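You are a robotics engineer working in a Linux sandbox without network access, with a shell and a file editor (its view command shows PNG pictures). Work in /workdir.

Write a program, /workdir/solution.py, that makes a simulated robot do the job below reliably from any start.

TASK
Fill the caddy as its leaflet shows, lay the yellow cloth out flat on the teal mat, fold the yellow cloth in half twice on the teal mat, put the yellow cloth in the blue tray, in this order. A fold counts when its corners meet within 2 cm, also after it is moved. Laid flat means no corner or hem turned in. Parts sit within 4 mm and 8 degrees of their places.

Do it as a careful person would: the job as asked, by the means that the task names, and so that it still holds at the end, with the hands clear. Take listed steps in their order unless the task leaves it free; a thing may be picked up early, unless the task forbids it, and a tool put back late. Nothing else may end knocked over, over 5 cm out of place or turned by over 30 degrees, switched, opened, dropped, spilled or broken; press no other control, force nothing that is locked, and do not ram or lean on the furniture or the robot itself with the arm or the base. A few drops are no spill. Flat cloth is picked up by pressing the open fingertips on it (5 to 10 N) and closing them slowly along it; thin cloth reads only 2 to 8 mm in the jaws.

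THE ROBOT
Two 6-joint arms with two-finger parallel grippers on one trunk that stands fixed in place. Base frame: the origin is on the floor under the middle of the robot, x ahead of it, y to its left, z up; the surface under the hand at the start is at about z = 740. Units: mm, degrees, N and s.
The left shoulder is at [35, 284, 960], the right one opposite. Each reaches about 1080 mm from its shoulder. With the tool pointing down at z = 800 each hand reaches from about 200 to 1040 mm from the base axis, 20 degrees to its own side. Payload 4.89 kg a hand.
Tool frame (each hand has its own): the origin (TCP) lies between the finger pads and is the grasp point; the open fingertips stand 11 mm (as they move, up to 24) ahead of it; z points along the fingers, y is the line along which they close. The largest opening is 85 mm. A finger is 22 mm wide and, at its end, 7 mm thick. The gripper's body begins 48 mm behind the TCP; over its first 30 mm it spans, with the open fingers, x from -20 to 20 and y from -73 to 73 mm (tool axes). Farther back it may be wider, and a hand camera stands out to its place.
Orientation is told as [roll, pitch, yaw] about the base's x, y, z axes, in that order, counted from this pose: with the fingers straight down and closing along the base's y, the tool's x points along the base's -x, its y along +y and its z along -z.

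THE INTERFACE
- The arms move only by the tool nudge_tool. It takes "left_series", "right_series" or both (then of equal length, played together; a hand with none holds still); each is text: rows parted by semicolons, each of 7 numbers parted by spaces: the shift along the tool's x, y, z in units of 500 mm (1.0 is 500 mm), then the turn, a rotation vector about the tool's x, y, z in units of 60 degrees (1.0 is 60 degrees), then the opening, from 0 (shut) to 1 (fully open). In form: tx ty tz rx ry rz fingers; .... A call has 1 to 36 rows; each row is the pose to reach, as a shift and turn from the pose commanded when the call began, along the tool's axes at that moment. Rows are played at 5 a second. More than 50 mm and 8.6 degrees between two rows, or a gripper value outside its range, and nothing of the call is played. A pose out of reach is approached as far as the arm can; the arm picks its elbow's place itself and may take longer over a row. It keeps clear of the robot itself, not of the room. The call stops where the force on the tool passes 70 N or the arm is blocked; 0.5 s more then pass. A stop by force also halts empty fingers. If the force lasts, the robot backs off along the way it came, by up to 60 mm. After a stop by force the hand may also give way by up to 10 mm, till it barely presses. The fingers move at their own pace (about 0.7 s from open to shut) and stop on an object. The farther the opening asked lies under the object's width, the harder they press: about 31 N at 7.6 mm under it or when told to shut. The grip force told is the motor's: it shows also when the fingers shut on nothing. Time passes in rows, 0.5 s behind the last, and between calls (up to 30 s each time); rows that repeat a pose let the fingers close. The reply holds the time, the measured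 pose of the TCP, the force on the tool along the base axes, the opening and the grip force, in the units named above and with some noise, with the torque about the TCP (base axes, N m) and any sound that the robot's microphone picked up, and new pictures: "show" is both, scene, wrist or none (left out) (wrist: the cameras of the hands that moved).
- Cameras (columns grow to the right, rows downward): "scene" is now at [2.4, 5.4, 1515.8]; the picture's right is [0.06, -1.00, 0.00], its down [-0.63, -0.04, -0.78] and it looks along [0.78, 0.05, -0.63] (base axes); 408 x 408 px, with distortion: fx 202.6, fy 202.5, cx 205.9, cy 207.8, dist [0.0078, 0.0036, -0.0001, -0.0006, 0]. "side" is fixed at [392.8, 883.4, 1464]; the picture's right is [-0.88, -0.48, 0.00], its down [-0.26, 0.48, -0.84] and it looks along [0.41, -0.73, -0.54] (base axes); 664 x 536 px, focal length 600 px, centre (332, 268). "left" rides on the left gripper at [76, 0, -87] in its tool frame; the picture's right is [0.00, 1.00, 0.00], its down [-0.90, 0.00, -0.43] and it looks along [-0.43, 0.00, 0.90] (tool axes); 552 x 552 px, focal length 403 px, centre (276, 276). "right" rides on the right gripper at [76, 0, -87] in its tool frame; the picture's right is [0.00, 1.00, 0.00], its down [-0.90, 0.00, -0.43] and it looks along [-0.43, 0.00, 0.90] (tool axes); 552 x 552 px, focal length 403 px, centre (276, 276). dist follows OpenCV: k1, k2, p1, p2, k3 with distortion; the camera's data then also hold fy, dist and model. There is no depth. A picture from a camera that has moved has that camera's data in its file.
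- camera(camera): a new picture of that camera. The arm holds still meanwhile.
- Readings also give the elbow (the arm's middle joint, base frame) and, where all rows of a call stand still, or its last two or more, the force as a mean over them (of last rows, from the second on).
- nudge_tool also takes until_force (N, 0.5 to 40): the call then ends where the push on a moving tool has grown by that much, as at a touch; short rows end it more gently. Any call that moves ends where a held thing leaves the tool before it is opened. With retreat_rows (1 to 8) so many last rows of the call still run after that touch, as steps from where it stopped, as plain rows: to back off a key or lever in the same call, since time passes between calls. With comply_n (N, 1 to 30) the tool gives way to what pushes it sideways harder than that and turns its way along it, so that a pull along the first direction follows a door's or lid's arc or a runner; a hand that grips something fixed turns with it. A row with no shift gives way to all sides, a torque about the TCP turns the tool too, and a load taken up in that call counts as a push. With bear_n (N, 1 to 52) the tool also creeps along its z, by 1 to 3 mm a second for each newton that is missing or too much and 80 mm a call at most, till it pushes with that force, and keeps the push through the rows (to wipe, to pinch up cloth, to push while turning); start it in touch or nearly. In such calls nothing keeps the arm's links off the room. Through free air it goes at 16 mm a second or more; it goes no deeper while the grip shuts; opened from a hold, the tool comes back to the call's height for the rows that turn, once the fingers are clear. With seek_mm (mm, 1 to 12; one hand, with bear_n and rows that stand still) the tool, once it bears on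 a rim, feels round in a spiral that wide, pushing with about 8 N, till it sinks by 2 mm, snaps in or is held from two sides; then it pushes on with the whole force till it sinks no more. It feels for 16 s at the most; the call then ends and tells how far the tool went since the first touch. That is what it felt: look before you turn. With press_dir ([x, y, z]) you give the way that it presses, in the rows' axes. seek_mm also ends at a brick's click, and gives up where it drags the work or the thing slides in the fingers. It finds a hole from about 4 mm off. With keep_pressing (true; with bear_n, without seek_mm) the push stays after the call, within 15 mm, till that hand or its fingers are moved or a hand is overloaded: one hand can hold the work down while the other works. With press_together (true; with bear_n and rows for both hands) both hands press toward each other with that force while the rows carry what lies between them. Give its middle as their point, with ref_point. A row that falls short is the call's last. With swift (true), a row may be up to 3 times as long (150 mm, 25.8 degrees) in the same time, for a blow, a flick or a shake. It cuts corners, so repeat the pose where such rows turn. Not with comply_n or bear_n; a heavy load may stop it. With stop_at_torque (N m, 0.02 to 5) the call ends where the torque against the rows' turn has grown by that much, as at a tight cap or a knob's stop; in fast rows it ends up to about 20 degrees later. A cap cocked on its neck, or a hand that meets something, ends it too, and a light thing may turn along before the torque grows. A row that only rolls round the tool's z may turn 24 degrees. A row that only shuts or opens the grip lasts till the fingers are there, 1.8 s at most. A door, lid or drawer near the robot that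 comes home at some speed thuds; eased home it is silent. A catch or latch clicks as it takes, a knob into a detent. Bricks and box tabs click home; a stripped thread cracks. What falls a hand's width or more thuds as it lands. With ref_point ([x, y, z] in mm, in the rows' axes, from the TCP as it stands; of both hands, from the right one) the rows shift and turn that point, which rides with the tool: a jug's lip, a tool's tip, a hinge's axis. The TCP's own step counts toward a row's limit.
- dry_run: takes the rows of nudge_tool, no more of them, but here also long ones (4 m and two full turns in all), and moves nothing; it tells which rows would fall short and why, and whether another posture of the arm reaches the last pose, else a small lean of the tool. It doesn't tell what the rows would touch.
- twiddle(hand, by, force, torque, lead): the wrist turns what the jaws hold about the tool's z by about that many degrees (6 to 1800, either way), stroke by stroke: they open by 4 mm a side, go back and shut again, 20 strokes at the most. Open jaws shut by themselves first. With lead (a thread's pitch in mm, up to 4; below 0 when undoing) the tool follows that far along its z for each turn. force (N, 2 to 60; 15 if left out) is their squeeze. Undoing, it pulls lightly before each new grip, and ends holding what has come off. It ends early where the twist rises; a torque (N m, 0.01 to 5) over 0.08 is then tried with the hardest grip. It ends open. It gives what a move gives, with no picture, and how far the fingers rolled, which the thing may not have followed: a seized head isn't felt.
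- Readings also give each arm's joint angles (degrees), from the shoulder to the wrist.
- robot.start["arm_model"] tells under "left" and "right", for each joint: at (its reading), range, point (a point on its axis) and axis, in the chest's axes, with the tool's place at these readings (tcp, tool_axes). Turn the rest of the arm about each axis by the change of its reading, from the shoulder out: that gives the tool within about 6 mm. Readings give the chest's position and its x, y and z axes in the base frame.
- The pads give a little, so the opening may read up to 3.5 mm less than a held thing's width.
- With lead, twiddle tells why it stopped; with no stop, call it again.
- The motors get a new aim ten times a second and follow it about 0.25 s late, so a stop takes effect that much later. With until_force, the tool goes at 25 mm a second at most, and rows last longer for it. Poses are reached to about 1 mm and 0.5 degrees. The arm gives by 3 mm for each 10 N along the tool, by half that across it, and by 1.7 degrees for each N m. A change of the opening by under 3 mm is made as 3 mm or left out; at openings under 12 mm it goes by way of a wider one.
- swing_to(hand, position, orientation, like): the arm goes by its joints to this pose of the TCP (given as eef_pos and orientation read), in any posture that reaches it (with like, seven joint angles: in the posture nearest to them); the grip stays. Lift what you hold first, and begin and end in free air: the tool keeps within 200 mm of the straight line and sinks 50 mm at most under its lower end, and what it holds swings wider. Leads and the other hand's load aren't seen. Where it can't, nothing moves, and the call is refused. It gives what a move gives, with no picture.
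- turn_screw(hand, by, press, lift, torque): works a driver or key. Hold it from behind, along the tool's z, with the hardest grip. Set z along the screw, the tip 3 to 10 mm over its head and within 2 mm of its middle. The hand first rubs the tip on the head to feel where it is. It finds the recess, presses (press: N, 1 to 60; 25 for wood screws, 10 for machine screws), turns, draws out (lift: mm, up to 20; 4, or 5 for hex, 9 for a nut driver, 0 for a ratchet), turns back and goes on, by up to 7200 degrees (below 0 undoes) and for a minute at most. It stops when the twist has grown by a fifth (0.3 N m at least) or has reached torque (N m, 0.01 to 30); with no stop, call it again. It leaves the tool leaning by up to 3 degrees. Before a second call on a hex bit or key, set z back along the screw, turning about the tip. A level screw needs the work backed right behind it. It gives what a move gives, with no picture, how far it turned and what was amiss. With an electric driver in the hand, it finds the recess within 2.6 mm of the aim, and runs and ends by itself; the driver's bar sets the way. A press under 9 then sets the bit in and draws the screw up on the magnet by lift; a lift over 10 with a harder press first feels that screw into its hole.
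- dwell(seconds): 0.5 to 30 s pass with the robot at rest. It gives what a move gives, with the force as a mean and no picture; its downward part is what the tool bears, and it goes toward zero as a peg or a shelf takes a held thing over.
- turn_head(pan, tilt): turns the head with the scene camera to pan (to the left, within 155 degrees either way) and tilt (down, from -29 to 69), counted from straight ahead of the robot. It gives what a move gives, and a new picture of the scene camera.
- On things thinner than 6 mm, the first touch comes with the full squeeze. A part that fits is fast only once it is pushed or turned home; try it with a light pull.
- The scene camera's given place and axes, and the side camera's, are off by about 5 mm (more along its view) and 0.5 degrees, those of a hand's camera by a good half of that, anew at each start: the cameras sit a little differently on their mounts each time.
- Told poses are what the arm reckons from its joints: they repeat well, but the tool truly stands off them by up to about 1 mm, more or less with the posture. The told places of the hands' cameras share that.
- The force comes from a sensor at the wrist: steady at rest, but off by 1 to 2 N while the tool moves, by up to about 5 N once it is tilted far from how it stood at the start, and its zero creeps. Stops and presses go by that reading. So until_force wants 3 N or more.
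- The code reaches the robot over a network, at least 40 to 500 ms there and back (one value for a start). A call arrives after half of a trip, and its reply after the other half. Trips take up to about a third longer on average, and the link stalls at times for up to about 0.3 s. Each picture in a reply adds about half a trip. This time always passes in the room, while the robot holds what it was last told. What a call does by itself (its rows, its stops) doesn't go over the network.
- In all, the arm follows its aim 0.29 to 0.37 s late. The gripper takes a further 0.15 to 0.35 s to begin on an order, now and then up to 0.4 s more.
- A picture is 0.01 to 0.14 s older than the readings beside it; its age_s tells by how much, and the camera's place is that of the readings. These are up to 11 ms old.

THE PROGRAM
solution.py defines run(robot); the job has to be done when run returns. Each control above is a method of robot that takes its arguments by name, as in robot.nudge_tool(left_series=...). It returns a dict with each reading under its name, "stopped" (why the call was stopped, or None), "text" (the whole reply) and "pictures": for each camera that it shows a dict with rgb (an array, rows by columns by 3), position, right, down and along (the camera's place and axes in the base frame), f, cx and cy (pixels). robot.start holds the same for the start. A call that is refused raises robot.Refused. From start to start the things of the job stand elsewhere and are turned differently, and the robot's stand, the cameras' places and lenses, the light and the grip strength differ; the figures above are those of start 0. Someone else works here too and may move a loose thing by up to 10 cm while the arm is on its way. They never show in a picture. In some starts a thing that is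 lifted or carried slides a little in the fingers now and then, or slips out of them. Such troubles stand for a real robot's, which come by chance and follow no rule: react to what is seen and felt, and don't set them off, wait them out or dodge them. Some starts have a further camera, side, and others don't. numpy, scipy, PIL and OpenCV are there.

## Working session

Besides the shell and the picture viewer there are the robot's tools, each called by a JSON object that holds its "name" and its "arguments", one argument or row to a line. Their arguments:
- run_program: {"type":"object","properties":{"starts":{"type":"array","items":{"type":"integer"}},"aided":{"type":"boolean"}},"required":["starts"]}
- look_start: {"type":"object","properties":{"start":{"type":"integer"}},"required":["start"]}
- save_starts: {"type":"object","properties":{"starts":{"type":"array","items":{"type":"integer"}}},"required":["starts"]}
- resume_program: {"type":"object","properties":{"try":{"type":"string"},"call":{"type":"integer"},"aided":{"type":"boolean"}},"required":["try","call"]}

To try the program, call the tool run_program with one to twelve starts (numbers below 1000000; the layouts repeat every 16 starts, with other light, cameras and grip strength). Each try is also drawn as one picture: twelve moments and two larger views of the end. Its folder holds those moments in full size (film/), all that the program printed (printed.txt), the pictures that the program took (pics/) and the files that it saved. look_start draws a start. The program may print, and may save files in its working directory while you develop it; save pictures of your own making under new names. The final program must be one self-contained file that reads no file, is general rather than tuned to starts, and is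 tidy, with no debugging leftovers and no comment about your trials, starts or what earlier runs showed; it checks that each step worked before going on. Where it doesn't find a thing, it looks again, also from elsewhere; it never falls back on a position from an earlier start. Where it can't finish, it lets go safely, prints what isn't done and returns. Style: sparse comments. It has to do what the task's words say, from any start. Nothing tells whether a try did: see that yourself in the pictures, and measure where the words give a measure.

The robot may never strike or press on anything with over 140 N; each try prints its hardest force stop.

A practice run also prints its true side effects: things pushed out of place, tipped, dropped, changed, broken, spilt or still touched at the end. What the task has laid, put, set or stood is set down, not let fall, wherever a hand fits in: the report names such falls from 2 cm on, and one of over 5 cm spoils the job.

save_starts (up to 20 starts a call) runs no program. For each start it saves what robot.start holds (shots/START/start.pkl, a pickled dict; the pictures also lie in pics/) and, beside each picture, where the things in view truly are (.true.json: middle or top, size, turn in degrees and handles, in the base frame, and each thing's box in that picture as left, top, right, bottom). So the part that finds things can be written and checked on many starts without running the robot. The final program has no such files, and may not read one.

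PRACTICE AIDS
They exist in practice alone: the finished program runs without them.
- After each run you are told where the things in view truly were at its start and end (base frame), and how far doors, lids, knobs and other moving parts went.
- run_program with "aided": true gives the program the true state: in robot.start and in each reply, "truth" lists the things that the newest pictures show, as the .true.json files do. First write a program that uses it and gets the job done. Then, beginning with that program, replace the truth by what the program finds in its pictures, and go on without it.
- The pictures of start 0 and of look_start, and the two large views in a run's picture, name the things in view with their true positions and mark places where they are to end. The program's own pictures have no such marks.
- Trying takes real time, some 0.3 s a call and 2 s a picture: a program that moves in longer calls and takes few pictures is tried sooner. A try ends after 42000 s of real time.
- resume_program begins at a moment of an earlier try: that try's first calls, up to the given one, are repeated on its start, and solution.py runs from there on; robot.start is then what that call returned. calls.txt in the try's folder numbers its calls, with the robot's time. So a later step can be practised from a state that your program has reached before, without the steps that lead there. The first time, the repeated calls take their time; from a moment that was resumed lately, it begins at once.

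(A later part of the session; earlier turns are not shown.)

View /workdir/out/m.png

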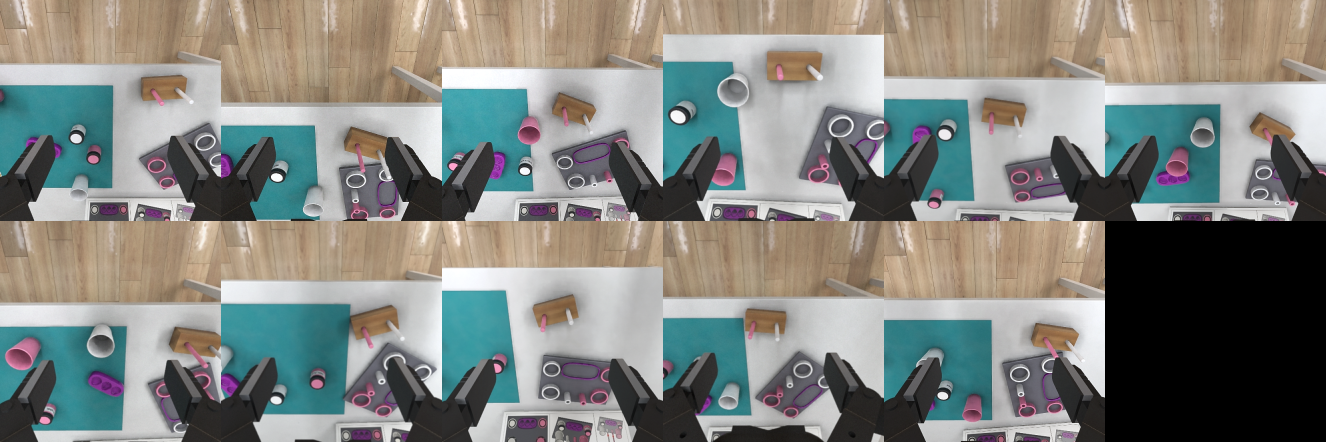

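```bash
cd /workdir; for s in 0 1 9 3; do grep -h -E '\] (stretch|taut)' runs/034_start$s/log.txt | awk '{printf "%s %s:%s; ", ($4=="taut"?"TAUT":""), $5, $6} $4=="taut"{print ""}' | head -5 | cut -c1-260; done; grep -h -B2 -A3 'gripped' runs/034_start1/log.txt | cut -c1-200; cat dev/mock.py; sed -n 1,60p src/e_caddy.py
```

```text
 179:0.0;  188:0.3;  197:0.45;  206:0.4;  215:0.55;  224:0.2;  233:0.3;  242:0.05;  251:0.35; TAUT 260.08:2.84; 
 248:0.0;  250:0.0;  245:0.0;  244:0.0;  244:0.0;  243:0.0;  242:0.0;  163:0.0;  172:0.3;  181:0.35;  190:0.2;  199:0.2; TAUT 207.91:2.05; 
 135:0.0;  144:0.25;  153:0.0;  162:0.6; TAUT 170.84:0.84; 
 129:0.0;  138:0.0;  147:0.2;  156:-0.15;  165:0.55; TAUT 174.19:1.09; 
 225:0.0;  234:0.45;  242:0.8;  230:0.0; TAUT 239.16:2.04; 
 134:0.0;  143:0.0;  152:0.15;  161:0.55;  170:0.3;  179:0.55; TAUT 188.23:0.95; 
 237:0.0;  242:-0.0;  242:0.0;  236:0.0;  242:0.1; 
 176:0.0;  185:0.6;  194:0.65;  203:0.65;  212:0.6;  221:0.7; TAUT 230.05:1.90; 
 174:0.0;  183:0.05;  192:0.15;  201:0.1;  210:-0.0;  219:0.4;  228:0.6; TAUT 237.14:1.34; 
 133:0.0;  142:0.05;  151:0.35;  160:0.05;  169:0.1;  178:0.45;  187:-0.05;  196:0.2; TAUT 205.13:3.00; 
 137:0.0;  146:0.35; TAUT 154.55:0.84; 
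 152:0.0;  161:0.5;  170:0.4;  179:0.3;  188:0.25;  197:0.7;  206:0.75;  215:0.4;  224:0.35;  233:0.2;  242:0.2;  251:0.35;  260:0.7; TAUT 269.33:0.89; 
 163:0.0;  172:-0.05;  181:-0.35;  190:-0.25;  199:-0.05; TAUT 208.29:1.84; 
 120:0.0; TAUT 129.42:7.09; 
 134:0.0;  143:0.15;  152:0.35;  161:0.2;  170:0.35;  179:0.1;  188:0.25;  197:0.5;  206:0.0; TAUT 214.97:1.10; 
 120:0.0;  129:0.05;  138:-0.15;  147:0.15;  156:0.25;  165:0.6; TAUT 174.21:2.10; 
 122:0.0;  131:0.3;  140:0.45;  149:0.15;  158:-0.15;  167:0.4;  176:0.15; TAUT 185.44:0.94; 
[31 66s 60r] bring purple mould left False -17 353 90 [768.8 31.5 742.3 352.7] | 
[33 69s 64r] seen [-0.5 -0.3 0 0.6] | 
[36 76s 70r] gripped 45.5 17.1 None | 
[37 77s 73r] lifted 45.5 16.9 None | 
[39 83s 84r] carried 45.5 16.8 | 
[39 83s 84r] hold 0.85 [-0.1 -0.8 0 -0 0 0 ] | 
--
[43 90s 92r] bring purple mould left True 0 270 368 [891.2 149.6 742.3 90 ] | 
[46 97s 98r] seen [-0.3 -0.7 0 0.1] | 
[49 104s 104r] gripped 46.1 17.0 None | 
[50 105s 106r] lifted 46.1 17.5 None | 
[52 111s 119r] carried 46.1 16.9 | 
[52 111s 119r] hold 0.68 [-0.9 -0.2 0 -0.5 0 0 ] | 
--
[57 119s 130r] bring white pot left True 0 300 348 [761.3 190.5 742.3 0 ] | 
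[59 122s 133r] seen [-0.3 -0.8 0 0 ] | 
[62 129s 139r] gripped 41.9 17.3 None | 
[63 130s 141r] lifted 41.9 17.9 None | 
[65 135s 147r] carried 41.9 17.5 | 
[65 135s 147r] hold 1.0 [0.4 0.1 0 0 0 0 ] | 
--
[70 142s 156r] bring pink pot left True 0 330 378 [704.2 -55.6 742.3 0 ] | 
[72 147s 160r] seen [0.2 0.2 0 0 ] | 
[75 153s 166r] gripped 41.9 17.6 None | 
[76 154s 167r] lifted 41.9 17.5 None | 
[78 163s 178r] carried 41.9 17.3 | 
[78 163s 178r] hold 1.0 [0.3 -0.4 0 0 0 0 ] | 
--
[83 170s 187r] bring white cup left True 0 0 368 [860.9 281.5 742.3 0 ] | 
[85 173s 193r] seen [0.4 -0.5 0 0 ] | 
[88 180s 198r] gripped 49.1 2.4 None | 
[89 181s 201r] lifted 49.1 2.1 None | 
[91 185s 206r] carried 49.1 2.3 | 
[91 185s 206r] hold 0.88 [-0.1 0 0 0 0 0 ] | 
--
[96 192s 217r] bring pink cup left True 0 350 368 [751 110.6 742.3 0 ] | 
[98 195s 220r] seen [0.5 0.7 0 0 ] | 
[101 202s 226r] gripped 48.8 3.4 None | 
[102 203s 229r] lifted 48.8 3.0 None | 
[104 208s 236r] carried 48.8 2.4 | 
[104 208s 236r] hold 0.9 [-0.1 -0 0 0 0 0 ] | 
--
[109 216s 247r] bring white rod left True 0 20 428 [682.8 444.4 745.3 0 ] | 
[111 220s 251r] seen [-0.3 -0.2 0 0 ] | 
[114 226s 257r] gripped 8.8 22.8 None | 
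[115 229s 260r] lifted 8.8 23.9 None | 
[117 233s 266r] carried 8.8 23.7 | 
[117 233s 266r] hold 1.0 [0.1 -0.5 0 0 0 0 ] | 
--
[122 242s 279r] bring pink rod left True 0 10 408 [664.3 391.3 745.3 0 ] | 
[124 245s 282r] seen [0.2 -0.3 0 0 ] | 
[127 253s 288r] gripped 8.8 23.2 None | 
[128 255s 291r] lifted 8.8 23.7 None | 
[130 259s 298r] carried 8.8 23.6 | 
[130 259s 298r] hold 1.0 [-0.5 -0.4 0 0 0 0 ] | 
--
[382 737s 2587r] press right 3.7 -0.07 0.08 752.1 | 
[387 746s 2641r] @slide -23.10 -42.27 | T [[696, 122, 744], [619, 125, 755], [682, 127, 750], [688, 117, 743]] o=0.24 d=78,63,14,9,16,70
[392 760s 2695r] @@gripped 2.9 | T [[694, 116, 744], [618, 124, 755], [681, 121, 750], [686, 112, 743]] o=0.25 d=77,63,12,9,15,70
[394 765s 2736r] @@swept (-99, 185.0, 10) [(2.9, [666.8, 58 , 948 , 90.1, -0.1, -9.5])] | T [[668, 106, 794], [679, 122, 845], [688, 123, 810], [668, 103, 806]] o=0.07 d=55,36,29,12,31,45
[396 769s 2770r] @@swept (-150, 195.0, 10) [(2.9, [831.4, -235.5, 963.9, 90.1, 0.1, -10 ])] | T [[831, -186, 812], [847, -187, 835], [854, -173, 823], [831, -190, 822]] o=0.07 d=28,20,29,11,29,21
[397 769s 2771r] @tray [0.6 0.1 0 -0.2 0 0 ] (1.0, 0.41) | T [[834, -185, 812], [849, -187, 836], [857, -173, 823], [833, -190, 822]] o=0.07 d=28,21,29,11,28,21
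import sys,pickle,time; sys.path.insert(0,'/workdir/dev')
from util import *
from scipy.spatial.transform import Rotation as Ro
N=load(); globals().update(N); VERB=len(sys.argv)>2
N['note']=lambda *a,**k: VERB and print(*[str(x)[:150] for x in a]) if str(a[0]) not in('press','closed','stretch') else None
class Mock:
    def __init__(s,start):
        s.start=pickle.load(open(f'/workdir/shots/{start}/start.pkl','rb')); s.T=truth(start); s.y0=s.T['teal mat']['top'][1]
        s.P={h:pose_of(s.start[h+'_eef_pos']) for h in HANDS}; s.g={h:85. for h in HANDS}; s.n=0; s.arms={h:Arm(s.start,h) for h in HANDS}; s.t=0; s.worst=99
    def rep(s,stopped=None):
        r={'stopped':stopped,'text':''}
        for h in HANDS:
            p=s.P[h]; tip=backed(p,-tip_ahead(s.g[h]))[2]-11*abs(axes_of(p)[2,0])
            d=norm(s.P['left'][:3]-s.P['right'][:3])
            r.update({h+'_eef_pos':p[:3],h+'_orientation':[p[5],-p[4],p[3]],h+'_finger_gap':max(s.g[h],2.),h+'_wrist_force':[0,(1 if h=='right' else -1)*max(0,d-235)*.3*(s.g[h]==0),max(0,743-tip)/.3],h+'_ft_torque':[0,0,0],h+'_gripper_force':0})
        return r
    def nudge_tool(s,until_force=None,**k):
        s.n+=1
        for h in HANDS:
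            if h+'_series' not in k: continue
            rows=np.array([list(map(float,r.split())) for r in k[h+'_series'].split(';')]); assert len(rows)<=36
            p0=s.P[h]; A=axes_of(p0); last=p0; s.t+=len(rows)/5+.8
            for r in rows:
                p=pose_with(p0[:3]+A@r[:3]*500,A@Ro.from_rotvec(r[3:6]*60,degrees=True).as_matrix())
                assert norm(p[:3]-last[:3])<=50 and np.degrees(Ro.from_matrix(axes_of(p).T@axes_of(last)).magnitude())<=8.6,(p,last)
                sp,roll=s.arms[h].solve(p)
                if sp<0 or abs(roll)>170: print('  REACH',h,p.round(),round(sp),round(roll),[f.name for f in __import__('traceback').extract_stack()[-6:-2]])
                last=s.P[h]=p; s.g[h]=r[6]*85
                if until_force and s.rep()[h+'_wrist_force'][2]>3 and p[0]>585: return s.rep('force')
        return s.rep()
    def camera(s,camera):
        p=s.P[camera]; A=axes_of(p); C=A@CAMERA_AXES; pos=p[:3]+A@CAMERA
        pic=dict(rgb=np.full((552,552,3),200,np.uint8),position=pos,right=C[:,0],down=C[:,1],along=C[:,2],f=403.,cx=276.,cy=276.)
        v=View(pic); box=lambda c,a,b:np.array(c)+np.array([[-1,1],[-1,-1],[1,-1],[1,1]])*[a/2,b/2]
        for poly,z,col in ((box((820,s.y0),380,380),742,(30,130,130)),(box((730,s.y0-335),220,220),755,(40,80,170)),(s.cloth(),743,(210,180,50))):
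            cv2.fillPoly(pic['rgb'],[(v.project(np.c_[poly,np.full(len(poly),z)])*16).astype(np.int32)],col,cv2.LINE_AA,4)
        return {**s.rep(),'pictures':{camera:pic}}
def box(c,a,b): return np.array(c)+np.array([[-1,1],[-1,-1],[1,-1],[1,1]])*[a/2,b/2]
def one(start):
    m=Mock(start); b=Bench(m); T=m.T; y0=m.y0; b.rig.gains={h:np.ones(3) for h in HANDS}; b.rig.mounts={h:np.zeros(6) for h in HANDS}
    b.mat=stand(T["teal mat"]["top"],740); b.tray=stand((730,y0-335),740); b.edge=-239.
    b.caddy=stand(T["pouring caddy"]["centre"],740,T["pouring caddy"]["yaw"]); b.block=stand(T["rod block"]["centre"],740,T["rod block"]["yaw"])
    for p in b.parts: w=placed(p.seat,b.caddy); p.where=stand(w,w[2],b.caddy[3])
    c=np.array(T['yellow cloth']['own_corners'])[:,:2]; st={'c':np.array([c[3],c[3]+80*toward(heading(c[0]-c[3])-15),c[0],c[1],c[1]+(60,40),c[3]+(35,-90)])}; m.cloth=lambda:st['c']
    F=Folder(b); S=F.spreader; yc=y0+S.aside
    def after(o,name,fn):
        f=getattr(o,name)
        def g(*a,**k):
            r=f(*a,**k); st['c']=fn(r); print(' ',name,m.n,round(m.t),end=';'); return r
        setattr(o,name,g)
    after(S,'drag',lambda e:e.place+np.array([(0,0),(60,100),(95,215),(40,215),(0,320),(-50,200)]))
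    far=[start in (1,5,9)]
    after(S,'lay_roughly',lambda e:box((790,yc),275,270) if not far[0] else np.vstack([[(700,yc+135),(650,yc+95)],box((790,yc),275,270)[1:]]))
    after(S,'lay_by_hem',lambda e:box((790,yc),288,288))
    seq=iter([box((745,yc),146,290),box((725,y0-25-.3*max(y0,0)),148,148),box((730,y0-335),148,148)])
    f=F.folded
    def folded(*a): st['c']=next(seq); return f(*a)
    F.folded=folded
    look=b.look
    def lk(h,xy,d=330,**k):
        if d==300: st['c']=st['c']+(554-st['c'][:,0].min(),0)
        return look(h,xy,d,**k)
    b.look=lk
    sd=S.set_down
    def set_down(): import traceback; traceback.print_exc(limit=-2); raise SystemExit
    S.set_down=set_down
    t=time.time(); F.run(); b.park('right'); print('\nstart',start,y0,'ok',m.n,round(m.t),round(time.time()-t))
    m.g['right']=0; b.rig.reply=m.rep(); b.rig.gaps['right']=0; sd(); st['c']=box((960,y0-330),130,150); S.misses=5; S.open_out(S.see())
for s in sys.argv[1].split(','): one(int(s))

# ---------------------------------------------------------------- filling the caddy

class Part:
    """A part of the set: how it looks, how it is held and where it belongs in the caddy."""

    # width in the jaws, squeeze, height of the hold, how far ahead of the TCP the hold lies, height, radius
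    SIZES = {"mould": (46.0, 5.0, 11.5, 17.0, 16.0, 25.0), "pot": (41.5, 5.0, 32.0, 7.0, 41.0, 21.0),
             "cup": (55.0, 7.0, 52.0, 7.0, 62.0, 28.0), "rod": (9.0, 7.0, 92.0, 10.0, 110.0, 5.0)}

    def __init__(self, kind, colour):
        self.kind, self.colour, self.name = kind, colour, f"{colour} {kind}"
        self.width, self.squeeze, self.hold, self.ahead, self.height, self.radius = self.SIZES[kind]
        self.opening, self.lift = self.width + 19, 58 if kind == "rod" else 26
        self.where, self.seated = None, False
        if kind == "mould":
            self.shape, self.seat, self.rim = MOULD, at(MOULD_SEAT, CADDY_FLOOR), 6.0
            self.columns = np.array([(x, 0, self.height, self.radius) for x in (-28, 0, 28)])
            self.foot = oblong(102, 47, 0, 24)
        else:
            x, y, _, _, top = RINGS[kind]
            self.shape = None if kind == "rod" else {"pot": pot_shape, "cup": cup_shape}[kind](colour)
            self.seat, self.rim = np.array([SIDES[colour] * x, y, CADDY_FLOOR]), min(top - CADDY_FLOOR, 30)
            self.columns = np.array([(0, 0, self.height, self.radius)])
            self.foot = circle(self.radius, 0, 14)

    def grasp(self, where, yaw, lean):
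        axes = axes_of(pose_of((0, 0, 0), yaw, lean))
        hold = self.hold + (11 * abs(np.sin(np.radians(lean))) if self.kind == "mould" else 0)
        return pose_of(where[:3] + hold * UP - self.ahead * axes[:, 2], yaw, lean)


class Hold:
    """How a part sits in a hand."""

    def __init__(self, rig, hand, part, where):
        self.rig, self.hand, self.part, self.lean = rig, hand, part, rig.pose(hand)[4]
        self.take(where)
        self.foot[1] = 0.0

    def take(self, where):
        pose = self.rig.pose(self.hand)
        self.foot = (where[:3] - pose[:3]) @ axes_of(pose)
        self.axes = axes_of(pose).T @ tilt_of(where) @ spin(where[3])

    def where(self):
        pose = self.rig.pose(self.hand)
        axes = axes_of(pose) @ self.axes
        tilt = np.degrees(np.cross(UP, axes[:, 2]))
        return np.r_[pose[:3] + axes_of(pose) @ self.foot, heading(axes[:, 0]), tilt[:2]]

    def pose_for(self, goal, yaw):
        """The tool pose that stands the part upright at the goal."""
        axes = spin(goal[3] if self.part.kind == "mould" else yaw) @ self.axes.T
        return pose_with(goal[:3] - axes @ self.foot, axes)

    def load(self):
        """Points of the part in tool axes, with room for it to slide down."""
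        return np.vstack([self.part.foot + z * UP for z in (-10, min(self.part.height, 30))]) @ self.axes.T + self.foot
```

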